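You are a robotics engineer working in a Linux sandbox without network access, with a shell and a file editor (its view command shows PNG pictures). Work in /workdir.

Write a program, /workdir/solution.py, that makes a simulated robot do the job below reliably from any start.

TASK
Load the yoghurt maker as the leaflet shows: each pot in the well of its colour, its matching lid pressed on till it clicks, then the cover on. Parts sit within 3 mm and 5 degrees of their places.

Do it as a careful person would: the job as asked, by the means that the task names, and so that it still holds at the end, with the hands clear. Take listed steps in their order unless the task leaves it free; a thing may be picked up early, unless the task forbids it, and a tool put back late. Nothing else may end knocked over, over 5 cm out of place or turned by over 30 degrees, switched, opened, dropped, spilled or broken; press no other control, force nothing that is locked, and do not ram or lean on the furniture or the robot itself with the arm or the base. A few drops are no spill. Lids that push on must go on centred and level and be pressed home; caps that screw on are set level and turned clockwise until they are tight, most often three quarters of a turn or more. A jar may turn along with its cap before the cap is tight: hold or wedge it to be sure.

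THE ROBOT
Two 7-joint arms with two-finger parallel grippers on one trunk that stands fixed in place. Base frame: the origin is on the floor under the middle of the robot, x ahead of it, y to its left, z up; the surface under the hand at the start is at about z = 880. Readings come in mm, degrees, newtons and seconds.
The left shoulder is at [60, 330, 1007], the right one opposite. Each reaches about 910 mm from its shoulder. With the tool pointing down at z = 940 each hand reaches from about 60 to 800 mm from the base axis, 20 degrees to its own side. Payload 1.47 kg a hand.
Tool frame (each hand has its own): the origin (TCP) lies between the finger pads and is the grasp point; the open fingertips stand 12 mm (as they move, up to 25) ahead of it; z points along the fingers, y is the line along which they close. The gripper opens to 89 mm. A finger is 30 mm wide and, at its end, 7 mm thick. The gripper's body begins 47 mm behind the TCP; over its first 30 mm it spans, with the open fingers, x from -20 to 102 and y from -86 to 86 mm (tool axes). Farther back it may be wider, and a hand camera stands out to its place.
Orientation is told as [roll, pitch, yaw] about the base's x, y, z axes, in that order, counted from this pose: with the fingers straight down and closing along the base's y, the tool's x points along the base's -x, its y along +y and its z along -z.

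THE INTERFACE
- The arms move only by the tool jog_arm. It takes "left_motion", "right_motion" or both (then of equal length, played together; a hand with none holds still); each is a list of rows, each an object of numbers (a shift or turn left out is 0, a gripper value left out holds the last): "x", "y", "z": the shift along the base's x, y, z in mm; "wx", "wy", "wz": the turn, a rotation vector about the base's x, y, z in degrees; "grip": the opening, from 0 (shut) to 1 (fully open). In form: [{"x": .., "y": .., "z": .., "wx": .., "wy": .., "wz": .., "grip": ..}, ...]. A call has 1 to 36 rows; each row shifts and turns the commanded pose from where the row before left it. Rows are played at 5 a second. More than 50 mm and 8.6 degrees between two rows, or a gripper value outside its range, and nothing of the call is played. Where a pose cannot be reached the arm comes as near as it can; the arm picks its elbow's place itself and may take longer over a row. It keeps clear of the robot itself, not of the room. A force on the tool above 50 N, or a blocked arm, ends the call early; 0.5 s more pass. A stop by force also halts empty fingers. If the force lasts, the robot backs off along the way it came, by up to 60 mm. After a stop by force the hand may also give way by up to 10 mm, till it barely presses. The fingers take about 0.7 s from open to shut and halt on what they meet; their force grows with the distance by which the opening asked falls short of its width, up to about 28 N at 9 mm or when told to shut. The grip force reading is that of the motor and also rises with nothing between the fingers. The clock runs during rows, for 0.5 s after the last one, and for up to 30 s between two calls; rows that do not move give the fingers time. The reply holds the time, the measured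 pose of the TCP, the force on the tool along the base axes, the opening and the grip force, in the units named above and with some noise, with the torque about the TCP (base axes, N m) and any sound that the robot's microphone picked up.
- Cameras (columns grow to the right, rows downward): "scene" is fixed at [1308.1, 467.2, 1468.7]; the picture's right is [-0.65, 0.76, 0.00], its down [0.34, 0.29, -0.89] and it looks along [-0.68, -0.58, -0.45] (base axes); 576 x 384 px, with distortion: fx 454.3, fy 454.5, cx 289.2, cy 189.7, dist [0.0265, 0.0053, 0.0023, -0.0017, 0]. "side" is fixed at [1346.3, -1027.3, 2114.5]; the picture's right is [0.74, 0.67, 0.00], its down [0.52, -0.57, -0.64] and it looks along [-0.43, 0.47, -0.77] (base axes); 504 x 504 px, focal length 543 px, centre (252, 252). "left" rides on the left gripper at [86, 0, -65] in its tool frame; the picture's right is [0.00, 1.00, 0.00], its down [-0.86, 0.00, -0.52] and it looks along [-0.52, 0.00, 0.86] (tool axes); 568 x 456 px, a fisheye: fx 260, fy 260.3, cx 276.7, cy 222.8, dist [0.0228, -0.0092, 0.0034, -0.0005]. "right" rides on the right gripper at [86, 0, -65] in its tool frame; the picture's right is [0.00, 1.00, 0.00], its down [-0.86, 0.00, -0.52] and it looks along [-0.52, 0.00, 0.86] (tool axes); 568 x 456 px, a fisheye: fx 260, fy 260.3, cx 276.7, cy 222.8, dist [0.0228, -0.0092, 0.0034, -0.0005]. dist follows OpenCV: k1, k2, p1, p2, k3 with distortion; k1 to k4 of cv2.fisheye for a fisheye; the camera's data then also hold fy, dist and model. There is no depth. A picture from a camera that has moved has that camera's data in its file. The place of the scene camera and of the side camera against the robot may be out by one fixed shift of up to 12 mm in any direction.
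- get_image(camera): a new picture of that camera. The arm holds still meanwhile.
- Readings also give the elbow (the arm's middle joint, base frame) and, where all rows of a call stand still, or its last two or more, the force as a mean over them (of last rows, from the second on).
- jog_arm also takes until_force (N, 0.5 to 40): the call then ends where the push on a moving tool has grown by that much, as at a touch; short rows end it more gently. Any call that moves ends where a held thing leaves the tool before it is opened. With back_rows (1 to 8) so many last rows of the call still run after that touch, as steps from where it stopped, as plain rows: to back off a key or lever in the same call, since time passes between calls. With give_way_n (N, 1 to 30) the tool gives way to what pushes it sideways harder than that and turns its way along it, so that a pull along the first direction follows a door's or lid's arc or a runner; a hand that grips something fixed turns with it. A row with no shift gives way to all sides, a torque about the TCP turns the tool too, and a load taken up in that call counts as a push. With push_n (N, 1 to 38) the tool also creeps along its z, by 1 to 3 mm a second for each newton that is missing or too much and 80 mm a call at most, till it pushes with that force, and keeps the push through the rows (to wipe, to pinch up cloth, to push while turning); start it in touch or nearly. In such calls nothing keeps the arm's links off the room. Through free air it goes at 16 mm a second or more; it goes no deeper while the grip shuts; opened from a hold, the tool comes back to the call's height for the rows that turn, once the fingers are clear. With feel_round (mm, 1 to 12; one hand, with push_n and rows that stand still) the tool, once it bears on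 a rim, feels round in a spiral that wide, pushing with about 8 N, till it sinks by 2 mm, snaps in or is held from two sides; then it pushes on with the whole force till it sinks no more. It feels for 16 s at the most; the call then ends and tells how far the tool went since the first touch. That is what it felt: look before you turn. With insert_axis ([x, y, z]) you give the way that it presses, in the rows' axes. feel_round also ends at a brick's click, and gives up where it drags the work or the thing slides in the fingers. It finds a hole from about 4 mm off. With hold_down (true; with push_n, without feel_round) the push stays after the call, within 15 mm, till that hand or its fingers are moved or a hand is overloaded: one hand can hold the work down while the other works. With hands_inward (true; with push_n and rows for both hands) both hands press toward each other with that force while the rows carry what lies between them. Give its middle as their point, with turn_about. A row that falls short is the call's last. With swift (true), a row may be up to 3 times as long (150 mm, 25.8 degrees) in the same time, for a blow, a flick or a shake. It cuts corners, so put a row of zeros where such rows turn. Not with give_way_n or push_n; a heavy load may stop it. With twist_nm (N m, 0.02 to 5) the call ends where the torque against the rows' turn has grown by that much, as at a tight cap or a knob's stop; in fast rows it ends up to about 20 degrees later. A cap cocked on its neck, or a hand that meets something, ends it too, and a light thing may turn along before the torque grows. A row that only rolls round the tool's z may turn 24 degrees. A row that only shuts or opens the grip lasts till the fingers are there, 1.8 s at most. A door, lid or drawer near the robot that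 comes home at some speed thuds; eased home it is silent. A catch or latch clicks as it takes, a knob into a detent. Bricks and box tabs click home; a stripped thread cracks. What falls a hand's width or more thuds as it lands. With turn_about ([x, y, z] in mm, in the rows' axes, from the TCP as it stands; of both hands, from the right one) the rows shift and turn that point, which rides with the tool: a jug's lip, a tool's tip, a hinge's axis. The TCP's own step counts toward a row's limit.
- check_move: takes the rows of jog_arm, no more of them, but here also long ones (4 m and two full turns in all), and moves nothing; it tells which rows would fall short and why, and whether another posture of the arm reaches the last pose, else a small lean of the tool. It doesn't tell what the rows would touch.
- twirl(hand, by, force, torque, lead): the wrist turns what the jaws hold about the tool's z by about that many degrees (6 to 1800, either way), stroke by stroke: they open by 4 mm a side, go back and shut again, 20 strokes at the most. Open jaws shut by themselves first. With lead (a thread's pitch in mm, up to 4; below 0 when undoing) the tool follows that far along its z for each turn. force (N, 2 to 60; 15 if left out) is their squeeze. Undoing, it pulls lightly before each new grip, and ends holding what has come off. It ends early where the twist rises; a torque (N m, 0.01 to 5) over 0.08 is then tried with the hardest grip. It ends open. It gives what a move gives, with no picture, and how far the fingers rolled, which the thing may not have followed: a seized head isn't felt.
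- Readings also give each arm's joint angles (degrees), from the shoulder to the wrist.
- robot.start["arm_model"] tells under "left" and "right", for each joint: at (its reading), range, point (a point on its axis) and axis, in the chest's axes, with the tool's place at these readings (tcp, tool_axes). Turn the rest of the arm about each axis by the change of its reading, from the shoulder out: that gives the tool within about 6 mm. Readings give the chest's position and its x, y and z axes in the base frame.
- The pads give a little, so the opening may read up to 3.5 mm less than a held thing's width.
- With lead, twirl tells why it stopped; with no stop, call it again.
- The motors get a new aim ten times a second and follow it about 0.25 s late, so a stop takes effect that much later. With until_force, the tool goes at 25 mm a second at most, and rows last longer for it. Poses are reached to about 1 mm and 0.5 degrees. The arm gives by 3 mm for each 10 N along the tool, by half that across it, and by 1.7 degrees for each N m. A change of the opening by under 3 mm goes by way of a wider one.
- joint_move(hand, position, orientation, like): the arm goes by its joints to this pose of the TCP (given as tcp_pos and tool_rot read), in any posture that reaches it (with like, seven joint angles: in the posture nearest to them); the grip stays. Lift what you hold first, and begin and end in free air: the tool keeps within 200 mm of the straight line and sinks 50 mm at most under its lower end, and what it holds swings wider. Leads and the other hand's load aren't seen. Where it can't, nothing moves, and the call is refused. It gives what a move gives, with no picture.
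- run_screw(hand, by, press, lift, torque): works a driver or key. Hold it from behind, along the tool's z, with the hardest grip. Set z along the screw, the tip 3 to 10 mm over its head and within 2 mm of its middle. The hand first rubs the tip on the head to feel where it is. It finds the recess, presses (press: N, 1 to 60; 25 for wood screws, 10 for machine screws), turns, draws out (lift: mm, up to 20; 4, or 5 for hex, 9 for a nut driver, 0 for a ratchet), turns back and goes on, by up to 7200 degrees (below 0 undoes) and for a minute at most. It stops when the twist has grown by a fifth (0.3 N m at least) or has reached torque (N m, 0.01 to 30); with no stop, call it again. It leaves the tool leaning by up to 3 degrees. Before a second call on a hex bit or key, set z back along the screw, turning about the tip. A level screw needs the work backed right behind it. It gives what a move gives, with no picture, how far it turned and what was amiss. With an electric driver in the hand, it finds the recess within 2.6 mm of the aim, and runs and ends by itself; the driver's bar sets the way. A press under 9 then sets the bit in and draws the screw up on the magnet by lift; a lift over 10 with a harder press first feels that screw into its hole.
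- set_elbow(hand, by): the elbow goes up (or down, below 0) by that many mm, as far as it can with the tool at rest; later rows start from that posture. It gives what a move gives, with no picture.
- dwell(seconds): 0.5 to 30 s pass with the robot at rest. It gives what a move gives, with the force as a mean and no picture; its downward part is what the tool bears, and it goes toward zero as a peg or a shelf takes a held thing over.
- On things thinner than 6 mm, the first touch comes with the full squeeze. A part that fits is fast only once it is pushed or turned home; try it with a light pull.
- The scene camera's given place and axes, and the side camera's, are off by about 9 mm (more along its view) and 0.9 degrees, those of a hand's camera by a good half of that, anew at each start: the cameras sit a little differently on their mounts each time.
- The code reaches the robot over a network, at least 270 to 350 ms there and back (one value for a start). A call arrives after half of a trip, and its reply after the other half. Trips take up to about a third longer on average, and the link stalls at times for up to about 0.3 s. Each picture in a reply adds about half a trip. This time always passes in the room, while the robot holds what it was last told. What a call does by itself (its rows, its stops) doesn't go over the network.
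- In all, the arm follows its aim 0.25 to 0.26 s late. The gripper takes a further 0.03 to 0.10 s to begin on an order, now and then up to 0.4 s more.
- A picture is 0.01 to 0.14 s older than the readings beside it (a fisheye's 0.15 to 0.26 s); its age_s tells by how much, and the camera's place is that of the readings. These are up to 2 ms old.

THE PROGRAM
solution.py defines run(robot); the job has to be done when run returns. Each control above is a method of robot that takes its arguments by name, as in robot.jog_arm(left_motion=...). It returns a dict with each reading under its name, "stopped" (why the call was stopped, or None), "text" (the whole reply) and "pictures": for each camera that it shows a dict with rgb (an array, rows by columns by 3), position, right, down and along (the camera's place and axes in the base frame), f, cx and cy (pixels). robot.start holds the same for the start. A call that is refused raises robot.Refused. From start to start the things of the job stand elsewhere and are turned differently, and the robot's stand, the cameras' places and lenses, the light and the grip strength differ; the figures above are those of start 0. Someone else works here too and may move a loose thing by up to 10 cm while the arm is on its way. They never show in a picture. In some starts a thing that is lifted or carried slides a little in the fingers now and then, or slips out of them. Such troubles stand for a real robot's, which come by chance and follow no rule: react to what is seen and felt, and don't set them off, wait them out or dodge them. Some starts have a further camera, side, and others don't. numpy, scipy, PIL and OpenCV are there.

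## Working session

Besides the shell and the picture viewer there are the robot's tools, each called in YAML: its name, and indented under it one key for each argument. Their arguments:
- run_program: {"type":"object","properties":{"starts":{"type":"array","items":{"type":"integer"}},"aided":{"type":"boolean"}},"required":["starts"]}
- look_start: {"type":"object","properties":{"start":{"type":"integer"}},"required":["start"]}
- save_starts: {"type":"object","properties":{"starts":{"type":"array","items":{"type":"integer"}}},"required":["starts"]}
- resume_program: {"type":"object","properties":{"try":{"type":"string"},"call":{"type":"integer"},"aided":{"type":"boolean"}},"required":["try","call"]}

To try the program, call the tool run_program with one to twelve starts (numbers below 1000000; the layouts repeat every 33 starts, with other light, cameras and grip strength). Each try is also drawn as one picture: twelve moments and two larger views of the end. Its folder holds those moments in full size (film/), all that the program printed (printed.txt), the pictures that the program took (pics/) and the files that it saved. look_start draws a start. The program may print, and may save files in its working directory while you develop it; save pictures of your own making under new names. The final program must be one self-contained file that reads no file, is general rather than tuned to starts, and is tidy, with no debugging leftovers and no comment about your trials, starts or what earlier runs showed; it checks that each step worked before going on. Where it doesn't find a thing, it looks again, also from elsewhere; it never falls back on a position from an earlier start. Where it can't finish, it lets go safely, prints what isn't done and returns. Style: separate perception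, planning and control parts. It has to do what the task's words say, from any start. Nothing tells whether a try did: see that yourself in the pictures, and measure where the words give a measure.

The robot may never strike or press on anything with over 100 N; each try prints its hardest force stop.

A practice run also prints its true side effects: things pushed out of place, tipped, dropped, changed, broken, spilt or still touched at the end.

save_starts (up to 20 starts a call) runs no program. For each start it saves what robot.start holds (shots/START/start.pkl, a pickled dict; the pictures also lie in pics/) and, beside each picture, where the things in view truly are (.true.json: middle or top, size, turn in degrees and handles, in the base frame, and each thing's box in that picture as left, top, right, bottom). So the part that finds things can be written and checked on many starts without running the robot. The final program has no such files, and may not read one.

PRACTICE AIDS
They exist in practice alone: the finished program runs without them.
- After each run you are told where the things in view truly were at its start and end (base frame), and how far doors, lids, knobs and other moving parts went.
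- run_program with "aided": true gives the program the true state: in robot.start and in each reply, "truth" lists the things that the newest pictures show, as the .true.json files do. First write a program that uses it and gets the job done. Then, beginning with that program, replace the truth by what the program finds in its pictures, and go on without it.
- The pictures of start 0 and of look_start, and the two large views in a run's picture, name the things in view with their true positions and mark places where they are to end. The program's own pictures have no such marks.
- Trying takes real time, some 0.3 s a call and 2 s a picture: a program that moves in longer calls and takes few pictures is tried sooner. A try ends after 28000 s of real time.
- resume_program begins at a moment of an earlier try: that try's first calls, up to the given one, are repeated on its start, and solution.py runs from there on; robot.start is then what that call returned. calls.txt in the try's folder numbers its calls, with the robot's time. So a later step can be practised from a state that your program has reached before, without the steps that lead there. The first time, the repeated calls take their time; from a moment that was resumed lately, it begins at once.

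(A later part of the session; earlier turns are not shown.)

```bash
cd /workdir && ls -la . src dev && wc -l src/*.py && cat src/p0_head.py src/p1_see.py
```

```text
.:
total 60
drwxr-xr-x  9 agent agent  4096 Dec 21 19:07 .
drwxr-xr-x 22 root  root   4096 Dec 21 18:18 ..
drwxr-xr-x  2 agent agent  4096 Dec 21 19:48 dev
drwxr-xr-x  2 agent agent  4096 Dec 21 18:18 pics
drwxr-xr-x 11 agent agent  4096 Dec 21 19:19 runs
drwxr-xr-x 43 agent agent  4096 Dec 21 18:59 shots
-rw-r--r--  1 agent agent 24235 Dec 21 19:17 solution.py
drwxr-xr-x  2 agent agent  4096 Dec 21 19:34 src
drwxr-xr-x  3 agent agent  4096 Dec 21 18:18 start0
drwxr-xr-x  2 agent agent  4096 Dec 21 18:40 v

dev:
total 124
drwxr-xr-x 2 agent agent  4096 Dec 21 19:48 .
drwxr-xr-x 9 agent agent  4096 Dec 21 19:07 ..
-rw-r--r-- 1 agent agent  2135 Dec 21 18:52 base.py
-rw-r--r-- 1 agent agent 42641 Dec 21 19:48 built.py
-rw-r--r-- 1 agent agent   356 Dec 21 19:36 c0.pkl
-rw-r--r-- 1 agent agent  2109 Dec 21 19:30 calib007.pkl
-rw-r--r-- 1 agent agent  2833 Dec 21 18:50 geo.py
-rw-r--r-- 1 agent agent  1946 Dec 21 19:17 job_survey.py
-rw-r--r-- 1 agent agent  1751 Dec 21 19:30 lib.py
-rw-r--r-- 1 agent agent   666 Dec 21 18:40 mont.py
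-rw-r--r-- 1 agent agent  1026 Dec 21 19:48 t10.py
-rw-r--r-- 1 agent agent   824 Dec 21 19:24 t2.py
-rw-r--r-- 1 agent agent   872 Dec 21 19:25 t3.py
-rw-r--r-- 1 agent agent   827 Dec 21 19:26 t4.py
-rw-r--r-- 1 agent agent   877 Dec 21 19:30 t5.py
-rw-r--r-- 1 agent agent   979 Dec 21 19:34 t6.py
-rw-r--r-- 1 agent agent  1824 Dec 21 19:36 t7.py
-rw-r--r-- 1 agent agent  1593 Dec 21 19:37 t8.py
-rw-r--r-- 1 agent agent   843 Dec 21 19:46 t9.py
-rw-r--r-- 1 agent agent  1126 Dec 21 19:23 t_calib.py
-rw-r--r-- 1 agent agent  2942 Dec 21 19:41 t_plan.py

src:
total 60
drwxr-xr-x 2 agent agent  4096 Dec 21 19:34 .
drwxr-xr-x 9 agent agent  4096 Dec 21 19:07 ..
-rw-r--r-- 1 agent agent  3317 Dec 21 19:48 p0_head.py
-rw-r--r-- 1 agent agent 17140 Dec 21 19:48 p1_see.py
-rw-r--r-- 1 agent agent 11307 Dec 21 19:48 p2_things.py
-rw-r--r-- 1 agent agent  8561 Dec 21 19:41 p3_plan.py
-rw-r--r-- 1 agent agent  2316 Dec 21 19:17 p4_move.py
  114 src/p0_head.py
  342 src/p1_see.py
  251 src/p2_things.py
  202 src/p3_plan.py
   54 src/p4_move.py
  963 total
"""Load a yoghurt maker: six pots into their wells, six lids pressed on, then the cover.

Lengths are in mm, angles in degrees, forces in N; poses are in the robot's base frame.
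"""
import colorsys
import copy
from dataclasses import astuple, dataclass, field
from itertools import product

import cv2
import numpy as np
from scipy import ndimage
from scipy.optimize import least_squares, linear_sum_assignment
from scipy.spatial import ConvexHull
from scipy.spatial.transform import Rotation

# ======================================================================================
# The things and the robot
# ======================================================================================

LEAFLET_GROUPS = (("yellow", "red", "white"), ("brown", "blue", "green"))
COLOURS = LEAFLET_GROUPS[0] + LEAFLET_GROUPS[1]

BENCH_GUESS = 880.0
BOARD_THICKNESS = 9.0
WORK_AREA = (220.0, 860.0, -720.0, 440.0)      # x from, x to, y from, y to
HANDOVER_AREA = (300.0, 460.0, -170.0, 170.0)  # both hands reach here with the fingers straight down

# The maker; heights count from the bench.
MAKER_RADIUS, RIM_INNER_RADIUS, RIM_HEIGHT = 112.0, 106.7, 50.0
DECK_HEIGHT, WELL_FLOOR_HEIGHT = 44.0, 24.0
WELL_CIRCLE, RING_RADIUS, WELL_RADIUS = 72.0, 35.3, 30.0
LID_SEAT = 61.0  # from a pot's foot to the lower edge of its closed lid

UP = np.array([0.0, 0.0, 1.0])
FINGERS_DOWN = np.diag([-1.0, 1.0, -1.0])
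FULL_OPENING = 88.9


def turn(vector):
    """Rotation matrix of a rotation vector in degrees."""
    return Rotation.from_rotvec(np.array(vector, float), degrees=True).as_matrix()


def turn_vector(matrix):
    return Rotation.from_matrix(matrix).as_rotvec(degrees=True)


def heading(angle):
    """Level unit vector(s) at an angle from the base's x."""
    a = np.radians(angle)
    return np.stack([np.cos(a), np.sin(a), np.zeros_like(a)], -1)


def bearing(vector):
    return float(np.degrees(np.arctan2(vector[1], vector[0])))


def level_distance(a, b):
    return float(np.hypot(a[0] - b[0], a[1] - b[1]))


def tilt_of(axis):
    return float(np.degrees(np.arccos(np.clip(axis[2], -1.0, 1.0))))


def tilt_to(axis):
    """The smallest rotation that takes the vertical to an axis."""
    hinge = np.cross(UP, axis)
    return turn(hinge / max(np.linalg.norm(hinge), 1e-9) * tilt_of(axis))


def fingertip_lead(gap):
    """How far the fingertips stand ahead of the TCP: the fingers swing on 55 mm links."""
    return float(np.sqrt(55.0 ** 2 - (gap / 2 - 9.0) ** 2) - 30.0)


@dataclass
class Pose:
    pos: np.ndarray
    rot: np.ndarray = field(default_factory=lambda: np.eye(3))

    def apply(self, points):
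        return np.asarray(points, float) @ self.rot.T + self.pos

    def __mul__(self, other):
        return Pose(self.apply(other.pos), self.rot @ other.rot)

    def inverse(self):
        return Pose(-self.pos @ self.rot, self.rot.T)

    def shifted(self, by):
        return Pose(self.pos + by, self.rot)

    def raised(self, by):
        return self.shifted(UP * by)

    def at_height(self, z):
        return self.raised(z - self.pos[2])

    @property
    def axis(self):
        return self.rot[:, 2]


@dataclass(frozen=True)
class Column:
    """An upright cylinder: the room that a thing takes up."""
    x: float
    y: float
    radius: float
    bottom: float
    top: float


# ======================================================================================
# Perception
# ======================================================================================

CAMERA_ON_TOOL = Pose(np.array([86.3, 0.0, -65.3]), turn([0.0, -31.27, 0.0]) @ turn(UP * 90.0))
FAIR_FIT = 0.45     # the least share of an outline that must lie on edges
WORST_COLOUR = 3.5  # the most by which a colour may mismatch
ALL, NEAR, FAR = 0, 1, -1  # the arc of a circle that shows as an edge, as the camera sees it


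class Outline:
    """The circular edges of a thing, as points with outward normals in its own frame."""

    def __init__(self, circles):
        points, normals, arcs = [], [], []
        for x, y, z, radius, arc in circles:
            count = 96 if radius > 60 else 40
            out = heading(np.arange(count) * 360.0 / count)
            points.append(np.array([x, y, z]) + radius * out)
            normals.append(out)
            arcs.append(np.full(count, arc))
        self.points, self.normals = np.concatenate(points), np.concatenate(normals)
        self.arcs = np.concatenate(arcs)
        self.top = float(self.points[:, 2].max())

    def thinned(self, count):
        outline, every = copy.copy(self), max(len(self.points) // count, 1)
        outline.points, outline.normals, outline.arcs = self.points[::every], self.normals[::every], self.arcs[::every]
        return outline


def round_outline(*circles):
    return Outline([(0.0, 0.0, z, radius, arc) for z, radius, arc in circles])


def arc_shows(arc, facing):
    """facing: cosine between a wall's normal and the way to the camera."""
    return (arc == ALL) | ((arc == NEAR) & (facing > 0.15)) | ((arc == FAR) & (facing < 0.0))


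class View:
    """A picture of a hand's fisheye camera, with the camera's place and the tool's."""

    def __init__(self, picture, gap, mount):
        self.picture, self.gap = picture, gap
        self.rgb = np.asarray(picture["rgb"], np.float32)
        self.smooth = cv2.GaussianBlur(self.rgb, (0, 0), 0.7)
        self.focal = np.array([picture["f"], picture.get("fy", picture["f"])], float)
        self.centre = np.array([picture["cx"], picture["cy"]], float)
        self.distortion = np.asarray(picture.get("dist", np.zeros(4)), float)
        u, _, vt = np.linalg.svd(np.array([picture[k] for k in ("right", "down", "along")], float).T)
        self.told = Pose(np.array(picture["position"], float), u @ vt)
        self.tool = self.told * CAMERA_ON_TOOL.inverse()
        self.camera = self.mounted(mount).camera
        self.open = self._open_pixels()

    def mounted(self, mount):
        """This view with the camera shifted and turned on its mount."""
        view = copy.copy(self)
        view.camera = self.told * Pose(np.asarray(mount[:3], float), turn(mount[3:]))
        return view

    def project(self, points):
        q = (np.asarray(points, float) - self.camera.pos) @ self.camera.rot
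        off_axis = np.maximum(np.hypot(q[..., 0], q[..., 1]), 1e-9)
        angle = np.arctan2(off_axis, q[..., 2])
        a2, k = angle ** 2, self.distortion
        bent = angle * (1 + a2 * (k[0] + a2 * (k[1] + a2 * (k[2] + a2 * k[3]))))
        return q[..., :2] * (bent / off_axis)[..., None] * self.focal + self.centre

    def _open_pixels(self):
        """1 where the picture shows the room, 0 on the gripper and outside the lens."""
        rows, cols = self.rgb.shape[:2]
        v, u = np.mgrid[:rows, :cols]
        mask = (np.hypot(u - self.centre[0], v - self.centre[1]) < 1.08 * self.focal[0]).astype(np.uint8)
        mask[v > self.centre[1] + 0.58 * self.focal[1]] = 0
        tip, inner = fingertip_lead(self.gap), self.gap / 2
        for side in (-1, 1):
            for sections in (((tip + 1, 8), (tip - 45, 20)), ((tip - 45, 30), (-62, 70))):
                corners = [(x, side * (inner + y), z) for z, thickness in sections
                           for x in (-16, 0, 16) for y in (-0.5, thickness)]
                hull = cv2.convexHull(np.round(self.project(self.tool.apply(corners))).astype(np.int32))
                cv2.fillConvexPoly(mask, hull, 0)
        mask[[0, -1]] = mask[:, [0, -1]] = 0
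        return cv2.erode(mask, np.ones((3, 3), np.uint8))

    @staticmethod
    def sample(image, pixels, method=cv2.INTER_LINEAR):
        grid = np.asarray(pixels, np.float32)
        if grid.ndim == 3:
            return cv2.remap(image, grid, None, method)
        return cv2.remap(image, grid[None], None, method)[0]

    def shows(self, points, blockers=()):
        """Which points are in the open part of the picture and behind none of the columns."""
        seen = self.sample(self.open, self.project(points), cv2.INTER_NEAREST) > 0
        rays = self.camera.pos - points
        rise = np.maximum(rays[..., 2], 1e-6)
        for column in blockers:
            offset = np.array([column.x, column.y]) - points[..., :2]
            first = np.maximum((column.bottom - points[..., 2]) / rise, 0.0)
            last = (column.top - points[..., 2]) / rise
            along = (offset * rays[..., :2]).sum(-1) / np.maximum((rays[..., :2] ** 2).sum(-1), 1e-6)
            miss = np.linalg.norm(offset - rays[..., :2] * np.clip(along, first, last)[..., None], axis=-1)
            seen &= (last <= first) | (miss > column.radius)
        return seen

    def facing(self, points, normals):
        rays = self.camera.pos - points
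        return (rays * normals).sum(-1) / np.linalg.norm(rays, axis=-1)

    def colour_at(self, points, blockers=()):
        """Median colour of the points that show, or None."""
        seen = self.shows(points, blockers) if len(points) else np.zeros(0, bool)
        if seen.sum() < 5:
            return None
        return np.median(self.sample(self.smooth, self.project(points[seen])), axis=0)


class Grid:
    """A level raster over a box (x0, x1, y0, y1): x grows along a row, y from row to row."""

    def __init__(self, box, step):
        self.step = step
        self.x = np.arange(box[0], box[1] + step / 2, step, dtype=np.float32)
        self.y = np.arange(box[2], box[3] + step / 2, step, dtype=np.float32)

    def points(self, z):
        x, y = np.meshgrid(self.x, self.y)
        return np.stack([x, y, np.full_like(x, z)], -1)


def widened(box, by):
    return box[0] - by, box[1] + by, box[2] - by, box[3] + by


def box_round(point, reach):
    return widened((point[0], point[0], point[1], point[1]), reach)


class EdgeMap:
    """A view laid flat on a level plane, as the strength of its edges in each direction."""

    DIRECTIONS = 16

    def __init__(self, view, box, z, step=2.0):
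        self.view, self.z, self.grid = view, z, Grid(box, step)
        points = self.grid.points(z)
        pixels = view.project(points)
        flat = view.sample(view.smooth, pixels)
        rays = view.camera.pos - points
        steep = rays[..., 2] > 0.42 * np.linalg.norm(rays, axis=-1)
        self.open = (view.sample(view.open, pixels, cv2.INTER_NEAREST) * steep).astype(np.float32)
        flat = cv2.GaussianBlur(flat, (0, 0), 0.7)
        gx, gy = (cv2.Sobel(flat, cv2.CV_32F, *order, scale=1 / 8) for order in ((1, 0), (0, 1)))
        xx, xy, yy = (gx * gx).sum(-1), (gx * gy).sum(-1), (gy * gy).sum(-1)
        self.strength = []
        for c, s, _ in heading(np.arange(self.DIRECTIONS) * 180.0 / self.DIRECTIONS).tolist():
            across = np.sqrt(np.maximum(c * c * xx + 2 * c * s * xy + s * s * yy, 0))
            along = np.sqrt(np.maximum(s * s * xx - 2 * c * s * xy + c * c * yy, 0))
            self.strength.append(self.open * np.maximum(across - 1.5 * along, 0) / (across + 6.0))

    def match(self, outline, grid, z, yaw=0.0):
        """For an upright outline at each place of the grid: edge evidence, and the share that shows."""
        eye, size = self.view.camera.pos, (len(grid.x), len(grid.y))
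        spin = turn(UP * yaw)
        evidence, shown, expected = (np.zeros(size[::-1], np.float32) for _ in range(3))
        distance = np.linalg.norm(eye - grid.points(z + outline.top / 2), axis=-1).astype(np.float32)
        for point, normal, arc in zip(outline.points @ spin.T, (outline.normals @ spin.T).tolist(), outline.arcs):
            dx, dy = np.float32(eye[0] - point[0]) - grid.x, np.float32(eye[1] - point[1]) - grid.y[:, None]
            due = arc_shows(arc, (dx * normal[0] + dy * normal[1]) / distance).astype(np.float32)
            scale = (eye[2] - self.z) / (eye[2] - z - point[2])
            origin = eye[:2] + (np.array([grid.x[0], grid.y[0]]) + point[:2] - eye[:2]) * scale
            shift = (origin - [self.grid.x[0], self.grid.y[0]]) / self.grid.step
            zoom = scale * grid.step / self.grid.step
            warp = np.array([[zoom, 0, shift[0]], [0, zoom, shift[1]]])
            direction = int(round(bearing(normal) / 180.0 * self.DIRECTIONS)) % self.DIRECTIONS
            flags = cv2.INTER_LINEAR | cv2.WARP_INVERSE_MAP
            evidence += due * cv2.warpAffine(self.strength[direction], warp, size, flags=flags)
            shown += due * cv2.warpAffine(self.open, warp, size, flags=flags)
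            expected += due
        return evidence / np.maximum(shown, 0.6 * expected + 1e-6), shown / np.maximum(expected, 1)


def match_all(maps, outline, grid, z, yaw=0.0):
    """Mean edge evidence over the maps that show the outline."""
    total = weight = 0.0
    for edge_map in maps:
        evidence, share = edge_map.match(outline, grid, z, yaw)
        counts = np.clip((share - 0.3) / 0.5, 0, 1)
        total, weight = total + evidence * counts, weight + counts
    return total / np.maximum(weight, min(len(maps), 1.5))


def peaks(score, grid, count, spacing):
    """The highest local maxima of a score, as (score, x, y)."""
    size = 2 * int(spacing / grid.step) + 1
    rows, cols = np.nonzero((score == ndimage.maximum_filter(score, size)) & (score > 0))
    found = [(float(score[r, c]), float(grid.x[c]), float(grid.y[r])) for r, c in zip(rows, cols)]
    return sorted(found, reverse=True)[:count]


@dataclass
class Edges:
    """Edge pixels found near an outline in one view."""
    points: np.ndarray
    pixels: np.ndarray
    normals: np.ndarray
    sought: int

    def misses(self, view, pose):
        return ((view.project(pose.apply(self.points)) - self.pixels) * self.normals).sum(-1)


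def find_edges(view, outline, pose, window, blockers=()):
    """Look for the strongest edge across each point of an outline, within a window in pixels."""
    points, normals = pose.apply(outline.points), outline.normals @ pose.rot.T
    used = arc_shows(outline.arcs, view.facing(points, normals)) & view.shows(points, blockers)
    if not used.any():
        return Edges(np.zeros((0, 3)), np.zeros((0, 2)), np.zeros((0, 2)), 0)
    points, normals = points[used], normals[used]
    pixels = view.project(points)
    along = view.project(points + 0.1 * np.cross(pose.axis, normals)) - pixels
    along /= np.linalg.norm(along, axis=1, keepdims=True)
    across = along[:, ::-1] * [1, -1]
    steps = np.arange(-window - 2, window + 2.01, 0.5)
    line = pixels[:, None] + across[:, None] * steps[:, None]
    left, middle, right = (view.sample(view.smooth, line + k * along[:, None]) for k in (-1, 0, 1))
    slope = ndimage.gaussian_filter1d((left + middle + right) / 3, 1.2, axis=1, order=1) * 2
    strength = np.linalg.norm(slope, axis=-1)
    askew = np.linalg.norm(right - left, axis=-1) / 2
    peak = np.zeros(strength.shape, bool)
    peak[:, 3:-3] = ((strength[:, 3:-3] >= strength[:, 2:-4]) & (strength[:, 3:-3] > strength[:, 4:-2]))
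    peak &= (strength > 1.5) & (strength > 1.7 * askew)
    best = np.argmax(peak * np.sqrt(strength) * np.exp(-0.5 * (steps / window) ** 2), axis=1)
    rows = np.nonzero(peak[np.arange(len(best)), best])[0]
    before, at, after = (strength[rows, best[rows] + k] for k in (-1, 0, 1))
    offset = steps[best[rows]] + 0.25 * (before - after) / (before - 2 * at + after)
    return Edges(outline.points[used][rows], pixels[rows] + across[rows] * offset[:, None],
                 across[rows], int(used.sum()))


def fit_outline(outline, model, spread, windows, blockers=(), start=None):
    """Fit parameters so that an outline lies on the pictures' edges.

    model(parameters) gives a list of (view, pose); spread is how far each parameter is
    expected to stray from zero. Returns the parameters and the share of the outline that
    has an edge on it.
    """
    spread = np.asarray(spread, float)
    values = np.zeros(len(spread)) if start is None else np.asarray(start, float)
    for window in windows:
        found = [find_edges(view, outline, pose, window, blockers) for view, pose in model(values)]
        for _ in range(3):
            def misses(v):
                return np.concatenate([e.misses(*placed) for e, placed in zip(found, model(v))])
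            miss = misses(values)
            slopes = np.stack([(misses(values + 0.01 * unit) - miss) / 0.01 for unit in np.eye(len(values))], 1)
            weighted = slopes.T / (1 + (miss / (0.35 * window)) ** 2) ** 2
            values = values - np.linalg.solve(weighted @ slopes + np.diag(spread ** -2.0),
                                              weighted @ miss + values / spread ** 2)
    hits = sought = 0
    for view, pose in model(values):
        edges = find_edges(view, outline, pose, 2.0, blockers)
        hits, sought = hits + int((np.abs(edges.misses(view, pose)) < 1.2).sum()), sought + edges.sought
    return values, hits / max(sought, 30)


# ---- the maker

RIM = [(0.0, 0.0, RIM_HEIGHT, MAKER_RADIUS, FAR), (0.0, 0.0, RIM_HEIGHT, RIM_INNER_RADIUS, ALL),
       (0.0, 0.0, DECK_HEIGHT, RIM_INNER_RADIUS, FAR)]
WELL_OFFSETS = WELL_CIRCLE * heading(np.arange(6) * 60.0)
RINGS = [(x, y, DECK_HEIGHT, RING_RADIUS, ALL) for x, y, _ in WELL_OFFSETS]
WELL_MOUTHS = [(x, y, DECK_HEIGHT, WELL_RADIUS, ALL) for x, y, _ in WELL_OFFSETS]
RIM_OUTLINE, WELLS_OUTLINE = Outline(RIM).thinned(140), Outline(RINGS + WELL_MOUTHS).thinned(160)
MAKER_OUTLINE, MAKER_ALL_EDGES = Outline(RIM + RINGS), Outline(RIM + RINGS + WELL_MOUTHS)


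def moved_on_bench(pose, dx, dy, spin, dz=0.0):
    return Pose(pose.pos + [dx, dy, dz], turn(UP * spin) @ pose.rot)


def search_maker(views, box, bench):
    """The place where a rim with six rings in it shows best; its yaw is told within a sixth of a turn."""
    maps = [EdgeMap(view, widened(box, 130), bench + DECK_HEIGHT) for view in views]
    grid, options = Grid(box, 3.0), []
    for _, x, y in peaks(match_all(maps, RIM_OUTLINE, grid, bench), grid, 4, 30):
        near = Grid(box_round((x, y), 12), 2.0)
        for yaw in np.arange(0.0, 60.0, 3.0):
            options += [(*peak, yaw) for peak in peaks(match_all(maps, WELLS_OUTLINE, near, bench, yaw), near, 1, 30)]
    if not options:
        return None
    _, x, y, yaw = max(options)
    return Pose(np.array([x, y, bench]), turn(UP * yaw))


def fit_maker(views, guess, blockers=(), height_spread=0.5):
    def model(v):
        return [(view, moved_on_bench(guess, *v)) for view in views]
    spread = (10, 10, 5, height_spread)
    rough, _ = fit_outline(MAKER_ALL_EDGES, model, spread, (4, 3, 2), blockers)
    values, quality = fit_outline(MAKER_OUTLINE, model, spread, (2, 1.5), blockers, rough)
    return moved_on_bench(guess, *values), quality


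def sight_maker(view, maker):
    """Where the maker seems to be to a camera whose mount is not known yet."""
    edge_map = EdgeMap(view, box_round(maker.pos, 170), maker.pos[2] + DECK_HEIGHT, 1.5)
    grid, options = Grid(box_round(maker.pos, 36), 1.5), []
    for z in maker.pos[2] + np.arange(-20.0, 21.0, 4.0):
        score = match_all([edge_map], MAKER_ALL_EDGES.thinned(250), grid, z, bearing(maker.rot[:, 0]))
        options += [(*peak, z) for peak in peaks(score, grid, 1, 30)]
    fits = [fit_maker([view], Pose(np.array(place), maker.rot), height_spread=6.0)
            for _, *place in sorted(options, reverse=True)[:3]]
    return max(fits, key=lambda fit: fit[1], default=(maker, 0.0))


def calibrate(views, maker, maker_spread):
    """Find how a camera sits on its mount from views of the maker; returns mount, maker and quality."""
    sightings = []
    for view in views:
        pose, quality = sight_maker(view, maker)
        if quality > 0.5:
            sightings.append((view, pose, view.shows(pose.apply(MAKER_OUTLINE.points))))
    if len(sightings) < 2:
        return np.zeros(6), maker, 0.0
    spread = np.r_[5.0, 5.0, 8.0, 0.6, 0.6, 0.6, maker_spread]

    def model(v):
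        return [(view.mounted(v[:6]), moved_on_bench(maker, *v[6:])) for view, _, _ in sightings]

    def misses(v):
        return np.concatenate([v / spread] + [
            (moved.project(place.apply(MAKER_OUTLINE.points[seen]))
             - view.project(pose.apply(MAKER_OUTLINE.points[seen]))).ravel() / 4
            for (moved, place), (view, pose, seen) in zip(model(v), sightings)])

    rough = least_squares(misses, np.zeros(10), loss="soft_l1").x
    values, quality = fit_outline(MAKER_OUTLINE, model, spread, (3, 2, 1.5, 1.5), start=rough)
    return values[:6], moved_on_bench(maker, *values[6:]), quality
```

```bash
cd /workdir && cat src/p2_things.py
```

```text
# ---- colours

HUES = {"red": (0.0, 8.0), "brown": (19.0, 7.0), "yellow": (50.0, 9.0), "green": (115.0, 25.0), "blue": (222.0, 25.0)}


def colour_mismatch(rgb, colour):
    """How unlike a named colour an RGB value is; up to about 2 for a match."""
    if not colour:
        return 0.0
    if rgb is None:
        return 2.5
    hue, saturation, value = colorsys.rgb_to_hsv(*rgb)
    if colour == "white":
        return saturation / 0.1 + max(90.0 - value, 0.0) / 15.0
    centre, width = HUES[colour]
    off_hue = abs((hue * 360.0 - centre + 180.0) % 360.0 - 180.0)
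    return off_hue / width + max(0.28 - saturation, 0.0) / 0.05 + max(40.0 - value, 0.0) / 6.0


def median_colour(colours):
    colours = [colour for colour in colours if colour is not None]
    return np.median(colours, axis=0) if colours else None


def well_colours(views, maker):
    """Each colour's well, as an offset in the maker's frame; None if the rings do not tell."""
    ring = (RING_RADIUS + WELL_RADIUS) / 2 * heading(np.arange(0.0, 360.0, 10.0)) + UP * DECK_HEIGHT
    seen = [median_colour(view.colour_at(maker.apply(ring + well)) for view in views) for well in WELL_OFFSETS]
    mismatch = np.array([[colour_mismatch(rgb, colour) for rgb in seen] for colour in COLOURS])
    rows, cols = linear_sum_assignment(mismatch)
    if mismatch[rows, cols].max() > WORST_COLOUR:
        return None
    return {COLOURS[row]: WELL_OFFSETS[col] for row, col in zip(rows, cols)}


# ---- pots, lids and the cover

@dataclass(frozen=True, eq=False)
class Kind:
    """A sort of part. Heights count from its foot."""
    name: str
    bulk: tuple        # (radius, height) of the cylinders that it fills, the widest first, the tallest last
    grip_width: float
    tip_height: float  # where the fingertips end when it is gripped
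    seat: float        # the foot's height over the bench when it is in place
    outline: Outline
    paint: Outline     # where its colour shows

    @property
    def radius(self):
        return self.bulk[0][0]

    @property
    def height(self):
        return self.bulk[-1][1]


POT = Kind("pot", ((28.2, 72.0),), 56.0, 34.0, WELL_FLOOR_HEIGHT,
           round_outline((67.0, 22.5, ALL), (52.0, 28.2, NEAR), (30.0, 28.2, NEAR)),
           round_outline(*[(z, 28.2, NEAR) for z in (35.0, 39.0, 43.0, 47.0)]))
LID = Kind("lid", ((29.1, 16.3),), 58.0, 3.0, WELL_FLOOR_HEIGHT + LID_SEAT,
           round_outline((16.3, 27.5, ALL), (0.0, 29.1, NEAR)),
           round_outline((16.3, 20.0, ALL), (5.0, 29.1, NEAR), (10.0, 29.1, NEAR)))
COVER = Kind("cover", ((105.5, 70.5), (17.0, 94.4)), 34.0, 74.0, DECK_HEIGHT,
             round_outline((67.0, 105.5, FAR), (0.0, 105.5, NEAR), (0.0, 102.3, FAR),
                           (94.4, 15.0, ALL), (70.5, 15.8, NEAR)),
             round_outline((94.4, 8.0, ALL)))


def tipped(pose, dx, dy, dz, about_x, about_y, pivot):
    """A pose shifted, and tipped about a point at some height on its axis."""
    rot = tilt_to(turn([about_x, about_y, 0.0]) @ pose.axis)
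    return Pose(pose.pos + [dx, dy, dz] + pivot * (pose.axis - rot[:, 2]), rot)


def fit_part(kind, views, guess, blockers=(), height_spread=4.0, tilt_spread=5.0, windows=(5, 3, 2, 1.5)):
    def model(v):
        pose = tipped(guess, *v, 0.7 * kind.height)
        return [(view, pose) for view in views]
    spread = (6.0, 6.0, height_spread, tilt_spread, tilt_spread)
    values, quality = fit_outline(kind.outline, model, spread, windows, blockers)
    return model(values)[0][1], quality


def best_fit(kind, views, guesses, blockers=(), **spreads):
    """The best of the fits from several guesses; the first guess is the likeliest."""
    best = fit_part(kind, views, guesses[0], blockers, **spreads)
    for guess in guesses[1:]:
        if best[1] > 0.85:
            break
        fit = fit_part(kind, views, guess, blockers, **spreads)
        if fit[1] > best[1] + 0.06:
            best = fit
    return best


def search_parts(kind, views, box, bench, count):
    """The places where an outline shows best, standing on the bench or on the board."""
    maps = [EdgeMap(view, widened(box, kind.radius + 50), bench + 0.7 * kind.height) for view in views]
    grid, levels = Grid(box, 3.0), (bench, bench + BOARD_THICKNESS)
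    scores = np.array([match_all(maps, kind.outline.thinned(60), grid, z) for z in levels])
    found = []
    for score, x, y in peaks(scores.max(0), grid, count, 20):
        level = scores[:, np.searchsorted(grid.y, y), np.searchsorted(grid.x, x)].argmax()
        found.append((score, Pose(np.array([x, y, levels[level]]))))
    return found


def colour_of(kind, views, pose, blockers=()):
    points, normals = pose.apply(kind.paint.points), kind.paint.normals @ pose.rot.T
    return median_colour(view.colour_at(points[arc_shows(kind.paint.arcs, view.facing(points, normals) - 0.15)], blockers)
                         for view in views)


def bare_bench(views, bench):
    """Points of the hand-over area, and how far the plain bench reaches round each."""
    grid = Grid(widened(HANDOVER_AREA, 80), 2.0)
    points, slopes = grid.points(bench), []
    for view in views:
        flat = np.log(cv2.GaussianBlur(view.sample(view.smooth, view.project(points)), (0, 0), 1.5) + 20)
        slope = np.sqrt(sum(cv2.Sobel(flat, cv2.CV_32F, *order, scale=1 / 8) ** 2 for order in ((1, 0), (0, 1))).sum(-1))
        slopes.append(np.ma.masked_array(slope, ~view.shows(points)))
    patches, _ = ndimage.label(np.ma.median(np.ma.stack(slopes), axis=0).filled(1.0) < 0.075)
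    bare = patches == np.bincount(patches[patches > 0], minlength=2)[1:].argmax() + 1
    inner = np.s_[40:-40:5, 40:-40:5]
    return points[inner].reshape(-1, 3), grid.step * ndimage.distance_transform_edt(bare)[inner].ravel()


@dataclass(eq=False)
class Part:
    kind: Kind
    colour: str = ""
    pose: Pose = None
    placed: bool = False

    def __str__(self):
        return f"{self.colour} {self.kind.name}".strip()

    def columns(self):
        sway = np.sin(np.radians(tilt_of(self.pose.axis)))
        return [Column(*self.pose.apply(UP * height / 2)[:2], radius + sway * height / 2,
                       self.pose.pos[2], self.pose.pos[2] + height + sway * radius)
                for radius, height in self.kind.bulk]


class Scene:
    """What is known of the maker and the parts."""

    def __init__(self, maker, wells):
        self.maker, self.wells = maker, wells
        self.parts = [Part(kind, colour) for kind in (POT, LID) for colour in COLOURS] + [Part(COVER)]
        self.spots = self.bare_reach = None

    @property
    def bench(self):
        return float(self.maker.pos[2])

    def goal(self, part):
        return Pose(self.maker.apply(self.wells.get(part.colour, 0.0) + UP * part.kind.seat))

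    def part_columns(self, without=()):
        return [column for part in self.parts if part.pose and part not in without for column in part.columns()]

    def columns(self, without=()):
        maker = Column(*self.maker.pos[:2], MAKER_RADIUS + 2.0, self.bench, self.bench + RIM_HEIGHT)
        return [maker] + self.part_columns(without)

    def missing(self):
        return [part for part in self.parts if part.pose is None]

    def set_maker(self, maker):
        self.maker = maker
        for part in self.parts:
            if part.placed:
                part.pose = self.goal(part)

    def track_maker(self, views, without=()):
        """Refit the maker near its last place; False if it does not show there."""
        maker, quality = fit_maker(views, self.maker, self.part_columns(without))
        if quality > FAIR_FIT:
            self.set_maker(maker.at_height(self.bench))
        return quality > FAIR_FIT

    def find_maker(self, views):
        """Track the maker, or else search for it and take the turn nearest to its last one."""
        if self.track_maker(views):
            return True
        found = search_maker(views, box_round(self.maker.pos, 150), self.bench)
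        if found is None:
            return False
        spin = (bearing(found.rot[:, 0]) - bearing(self.maker.rot[:, 0]) + 30.0) % 60.0 - 30.0
        self.set_maker(moved_on_bench(self.maker, *(found.pos - self.maker.pos)[:2], spin))
        return self.track_maker(views)

    def find_parts(self, views):
        """Find all parts that are not in place yet, the pots first because they hide lids."""
        loose = [part for part in self.parts if not part.placed]
        for part in loose:
            part.pose = None
        for kind in (POT, LID, COVER):
            wanted = [part for part in loose if part.kind is kind]
            if wanted:
                self._assign(wanted, self._candidates(kind, views, len(wanted)))
        self.spots, self.bare_reach = bare_bench(views, self.bench)

    def _candidates(self, kind, views, wanted):
        columns, found = self.columns(), []
        for score, guess in search_parts(kind, views, WORK_AREA, self.bench, wanted + 12):
            free = all(level_distance(guess.pos, (c.x, c.y)) > 0.75 * (c.radius + kind.radius) for c in columns)
            if free and score > 0.22 and len(found) < wanted + 3:
                pose, quality = fit_part(kind, views, guess, columns)
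                if quality > FAIR_FIT:
                    found.append((score * quality, pose, colour_of(kind, views, pose, columns)))
        return found

    @staticmethod
    def _assign(parts, candidates):
        cost = np.zeros((len(parts), len(candidates)))
        for row, part in enumerate(parts):
            for col, (evidence, _, rgb) in enumerate(candidates):
                cost[row, col] = min(colour_mismatch(rgb, part.colour) - WORST_COLOUR, 0.0) * evidence
        for row, col in zip(*linear_sum_assignment(cost)):
            if cost[row, col] < 0.0:
                parts[row].pose = candidates[col][1]

    def sight(self, part, views, expected, **spreads):
        """The part's pose, if it shows near where it is expected."""
        blockers = self.columns(without=[part] + self.under(part))
        guesses = [expected] + [expected.shifted(5.0 * way) for way in heading(np.arange(0.0, 360.0, 60.0))]
        pose, quality = best_fit(part.kind, views, guesses, blockers, **spreads)
        mismatch = colour_mismatch(colour_of(part.kind, views, pose, blockers), part.colour)
        return pose if quality > FAIR_FIT and mismatch < WORST_COLOUR else None

    def under(self, part):
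        """The parts that this one comes to sit on or round."""
        if part.kind is COVER:
            return [other for other in self.parts if other.placed]
        return [other for other in self.parts if other.placed and other.colour == part.colour]


def sight_in_hand(kind, view, expected):
    """A held part's pose, allowing for a slide or a swing between the pads."""
    ahead, hinge, _ = view.tool.rot.T
    slips = sorted(product((0, 3, -3, 6, 9, 12, 16), (0, 3, -3), (0, 8, -8, 16, -16)),
                   key=lambda slip: abs(slip[0]) + abs(slip[1]) + abs(slip[2]) / 2)
    guesses = [tipped(expected, *(ahead * aside - UP * down), *(hinge * swing)[:2], kind.tip_height + 8.0)
               for down, aside, swing in slips]
    pose, quality = best_fit(kind, [view], guesses, tilt_spread=1.5, windows=(7, 4, 2, 1.5))
    return pose if quality > FAIR_FIT else None
```

```bash
cd /workdir && cat src/p3_plan.py src/p4_move.py
```

```text
# ======================================================================================
# Planning
# ======================================================================================

FINGER_PLAY = 11.0  # the fingers open this much wider than a part
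HOVER = 12.0        # the fingertips stop this far over a part for a last look


def tool_rotation(yaw, lean=(0.0, 0.0)):
    """Fingers down, leant by a rotation vector in the hand's own level axes, then turned by yaw."""
    return turn(UP * yaw) @ turn([lean[0], lean[1], 0.0]) @ FINGERS_DOWN


def spun(yaw):
    return Pose(np.zeros(3), turn(UP * yaw))


def yaw_and_lean(rot):
    upright = rot @ FINGERS_DOWN
    tilt = tilt_to(upright[:, 2])
    spin = tilt.T @ upright
    return bearing(spin[:, 0]), (turn_vector(tilt) @ spin)[:2]


@dataclass
class Shoulder:
    """What one arm can reach. Swing is the wrist's roll, counted from its end stop."""
    pos: np.ndarray

    SPAN, WRIST_BACK, WRIST_ASIDE = 648.8, 247.0, 76.0

    @property
    def side(self):
        return -np.sign(self.pos[1])

    def swing(self, pose):
        return (self.side * (bearing(pose.pos - self.pos) - yaw_and_lean(pose.rot)[0]) + 30.0) % 360.0 - 30.0

    def yaw_for(self, point, swing):
        return bearing(point - self.pos) - self.side * swing

    def tool_at(self, point, swing, lean=(0.0, 0.0)):
        point = np.asarray(point, float)
        return Pose(point, tool_rotation(self.yaw_for(point, swing), lean))

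    def slack(self, pos, axis):
        """How much farther the arm could stretch with the tool at these places, pointing these ways."""
        arm = pos - self.WRIST_BACK * axis - self.pos
        along = (arm * axis).sum(-1)
        aside = np.linalg.norm(arm - along[..., None] * axis, axis=-1)
        return self.SPAN - np.hypot(along, aside - self.WRIST_ASIDE)

    def drawn_in(self, point, distance):
        """The point, brought to within a level distance of the shoulder."""
        offset = (point - self.pos) * [1, 1, 0]
        return point - offset * max(0.0, 1.0 - distance / np.linalg.norm(offset))

    def route(self, start, end, step, turn_step=8.0):
        """Poses along a straight line, turning the way round that avoids the wrist's end stop."""
        ends = [np.r_[pose.pos, self.yaw_for(pose.pos, self.swing(pose)), yaw_and_lean(pose.rot)[1]]
                for pose in (start, end)]
        change = ends[1] - ends[0]
        turning = abs(change[3]) + np.linalg.norm(change[4:])
        count = int(np.ceil(max(np.linalg.norm(change[:3]) / step, turning / turn_step, 1.0)))
        return [Pose(v[:3], tool_rotation(v[3], v[4:])) for v in np.linspace(*ends, count + 1)[1:]]


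def gripper_points(gap, lead):
    """Points on the outside of the fingers, links, body and camera, in the tool frame."""
    fingers = [(x, side * (gap / 2 + share * (7.0 + 0.43 * back)), lead - back)
               for back in (0, 7, 14, 22, 30, 38, 48, 60) for x in (-15, -7, 0, 7, 15)
               for side in (-1, 1) for share in (0.0, 1.0) if share or abs(x) == 15]
    links = [(x, y, -47) for x in (-20, 20) for y in (-86, -65, -40, 0, 40, 65, 86)]
    body = [(x, y, -77) for x in (-40, 40) for y in (-50, 0, 50)]
    camera = [(x, y, -47) for x in (50, 70, 87, 104) for y in (-20, 0, 20)]
    return np.array(fingers + links + body + camera, float)


def part_points(kind):
    """Points on the underside of a part, in its own frame."""
    count = int(kind.radius / 2)
    return np.concatenate([share * kind.radius * heading(np.arange(count) * 360.0 / count) for share in (0.6, 1.0)])


@dataclass
class Hold:
    """How the tool sits on a part, but for a turn about the part's axis."""
    kind: Kind
    tool: Pose

    PINCH = 6.0  # the part's axis crosses the pads this far behind the fingertips

    @classmethod
    def planned(cls, kind, pitch):
        rot = tool_rotation(0.0, (0.0, pitch))
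        height = kind.tip_height - cls.PINCH * rot[2, 2] + 15.0 * abs(rot[0, 2])
        return cls(kind, Pose(UP * height - (fingertip_lead(kind.grip_width) - cls.PINCH) * rot[:, 2], rot))

    @classmethod
    def seen(cls, kind, part, tool):
        tool = part.inverse() * tool
        return cls(kind, spun(-yaw_and_lean(tool.rot)[0]) * tool)

    def tool_on(self, part, yaw):
        return part * spun(yaw) * self.tool

    def part_in(self, tool):
        part = tool * self.tool.inverse()
        return Pose(part.pos, tilt_to(part.axis))

    def points(self, loaded):
        """The open gripper, with the part if loaded, in the tool frame."""
        hand = gripper_points(self.kind.grip_width + FINGER_PLAY, fingertip_lead(self.kind.grip_width))
        return np.concatenate([hand, self.tool.inverse().apply(part_points(self.kind))]) if loaded else hand


@dataclass
class Room:
    """What is in the way. Beyond the fence, which runs round the job's things, nothing is known."""
    columns: list
    bench: float
    cruise: float
    fence: np.ndarray

    def _gaps(self, points):
        x, y, radius, _, top = np.array([astuple(column) for column in self.columns]).T
        return np.hypot(points[..., :1] - x, points[..., 1:2] - y) - radius, points[..., 2:] - top

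    def clearance(self, points):
        beside, above = self._gaps(points)
        return np.maximum(beside, above).min((-1, -2))

    def lift_to_pass(self, points, margin=10.0, berth=12.0):
        """How far these points must rise to pass over all that is near."""
        beside, above = self._gaps(points)
        over_things = np.where(beside < berth, margin - above, -np.inf).max((-1, -2))
        return np.maximum(over_things, self.cruise - points[..., 2].min(-1))

    def trespass(self, points):
        return (points[..., :2] @ self.fence[:, :2].T + self.fence[:, 2]).max((-1, -2))


@dataclass(order=True)
class Stance:
    cost: float
    yaw: float = 0.0


def best_stance(shoulder, hold, part, room, loaded=True, barred=()):
    """The yaw at which the gripper has most room and reach round a part."""
    swings = np.arange(25.0, 261.0, 3.0)
    yaws = shoulder.yaw_for(part.pos, swings)
    tools = [hold.tool_on(part, yaw) for yaw in yaws]
    hand, load = (np.array([tool.apply(points) for tool in tools]) for points in (hold.points(False), hold.points(loaded)))
    clearance = room.clearance(hand)
    rise = np.maximum(room.lift_to_pass(load), HOVER + hold.kind.height - hold.kind.tip_height)
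    slack = shoulder.slack(np.array([tool.pos for tool in tools]) + rise[:, None] * UP,
                           np.array([tool.axis for tool in tools]))
    cost = (4.0 * np.maximum(1.0 - clearance / 10.0, 0) ** 2 + 4.0 * np.maximum(1.0 - slack / 25.0, 0) ** 2
            + np.maximum(room.trespass(hand) / 45.0, 0) ** 2 + np.maximum(40.0 - swings, 0) / 40.0 + swings / 400.0)
    cost[(clearance < 1.0) | (slack < 3.0) | (hand[..., 2].min(-1) < room.bench + 1.5)] = np.inf
    for yaw in barred:
        cost += 3.0 * np.cos(np.radians(yaws - yaw)) ** 4
    best = int(np.argmin(cost))
    return Stance(float(cost[best]), float(yaws[best]))


@dataclass(order=True)
class Move:
    """A way for one arm to take a part from where it is to a goal."""
    cost: float
    hand: str = field(compare=False)
    hold: Hold = field(compare=False)
    yaw: float = field(compare=False)
    goal: Pose = field(compare=False)


def plan_move(hand, shoulder, kind, start, goal, room, lean_cost, barred=()):
    moves = []
    for pitch in sorted(np.arange(-32.0, 33.0, 4.0), key=abs):
        cost = lean_cost * (pitch / 10.0) ** 2
        if moves and cost > min(moves).cost:
            break
        hold = Hold.planned(kind, pitch)
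        pick = best_stance(shoulder, hold, start, room, barred=barred)
        if pick.cost < np.inf:
            cost += best_stance(shoulder, hold, goal, room).cost
        moves.append(Move(cost + pick.cost, hand, hold, pick.yaw, goal))
    return min(moves)


def transit(shoulder, start, end, points, room, step):
    """Poses from start to end that rise just as far as needed to clear all things."""
    level = [start] + shoulder.route(start, end, step)
    heights = np.array([pose.pos[2] for pose in level])
    heights += np.maximum(room.lift_to_pass(np.array([pose.apply(points) for pose in level])), 0.0)
    for first in range(len(level)):
        for last in range(first + 2, len(level)):
            span = slice(first, last + 1)
            heights[span] = np.maximum(heights[span], np.linspace(heights[first], heights[last], last - first + 1))
    return [pose.at_height(z) for pose, z in zip(level, heights)]

# ======================================================================================
# Control
# ======================================================================================

class Arm:
    """One arm with its gripper and camera. aim is the pose that the arm was last told."""

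    MOST_ROWS = 36

    def __init__(self, robot, name):
        self.robot, self.name, self.reading = robot, name, robot.start
        chest = Pose(np.array(robot.start["chest position"]), np.array(robot.start["chest axes"]).T)
        self.shoulder = Shoulder(chest.apply(robot.start["arm_model"][name]["point"][1]))
        self.aim = self.pose
        self.mount = np.zeros(6)

    def read(self, what):
        return np.array(self.reading[f"{self.name}_{what}"], float)

    @property
    def pose(self):
        rot = Rotation.from_euler("xyz", self.read("tool_rot"), degrees=True).as_matrix()
        return Pose(self.read("tcp_pos"), rot @ FINGERS_DOWN)

    @property
    def gap(self):
        return float(self.read("finger_gap"))

    def view_of(self, picture):
        return View(picture, self.pose, self.gap, self.mount)

    def look(self):
        return self.view_of(self.robot.get_image(camera=self.name)["pictures"][self.name])

    def jog(self, rows, **options):
        self.reading = self.robot.jog_arm(**{f"{self.name}_motion": rows}, **options)
        return self.reading["stopped"] is None and "out of reach" not in self.reading["text"]

    def move(self, *targets, step=40.0, gap=None, **options):
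        """Go through the targets on straight lines; False if something ended the move early."""
        path = [self.aim]
        for target in targets:
            path += self.shoulder.route(path[-1], target, step)
        path.append(path[-1])
        grip = {} if gap is None else {"grip": min(gap / FULL_OPENING, 1.0)}
        for first in range(0, len(path) - 1, self.MOST_ROWS):
            part = path[first:first + self.MOST_ROWS + 1]
            shifts = [np.r_[b.pos - a.pos, turn_vector(b.rot @ a.rot.T)].tolist() for a, b in zip(part, part[1:])]
            if not self.jog([dict(zip(("x", "y", "z", "wx", "wy", "wz"), s), **grip) for s in shifts], **options):
                self.aim = self.pose
                return False
            self.aim = part[-1]
        return True
```

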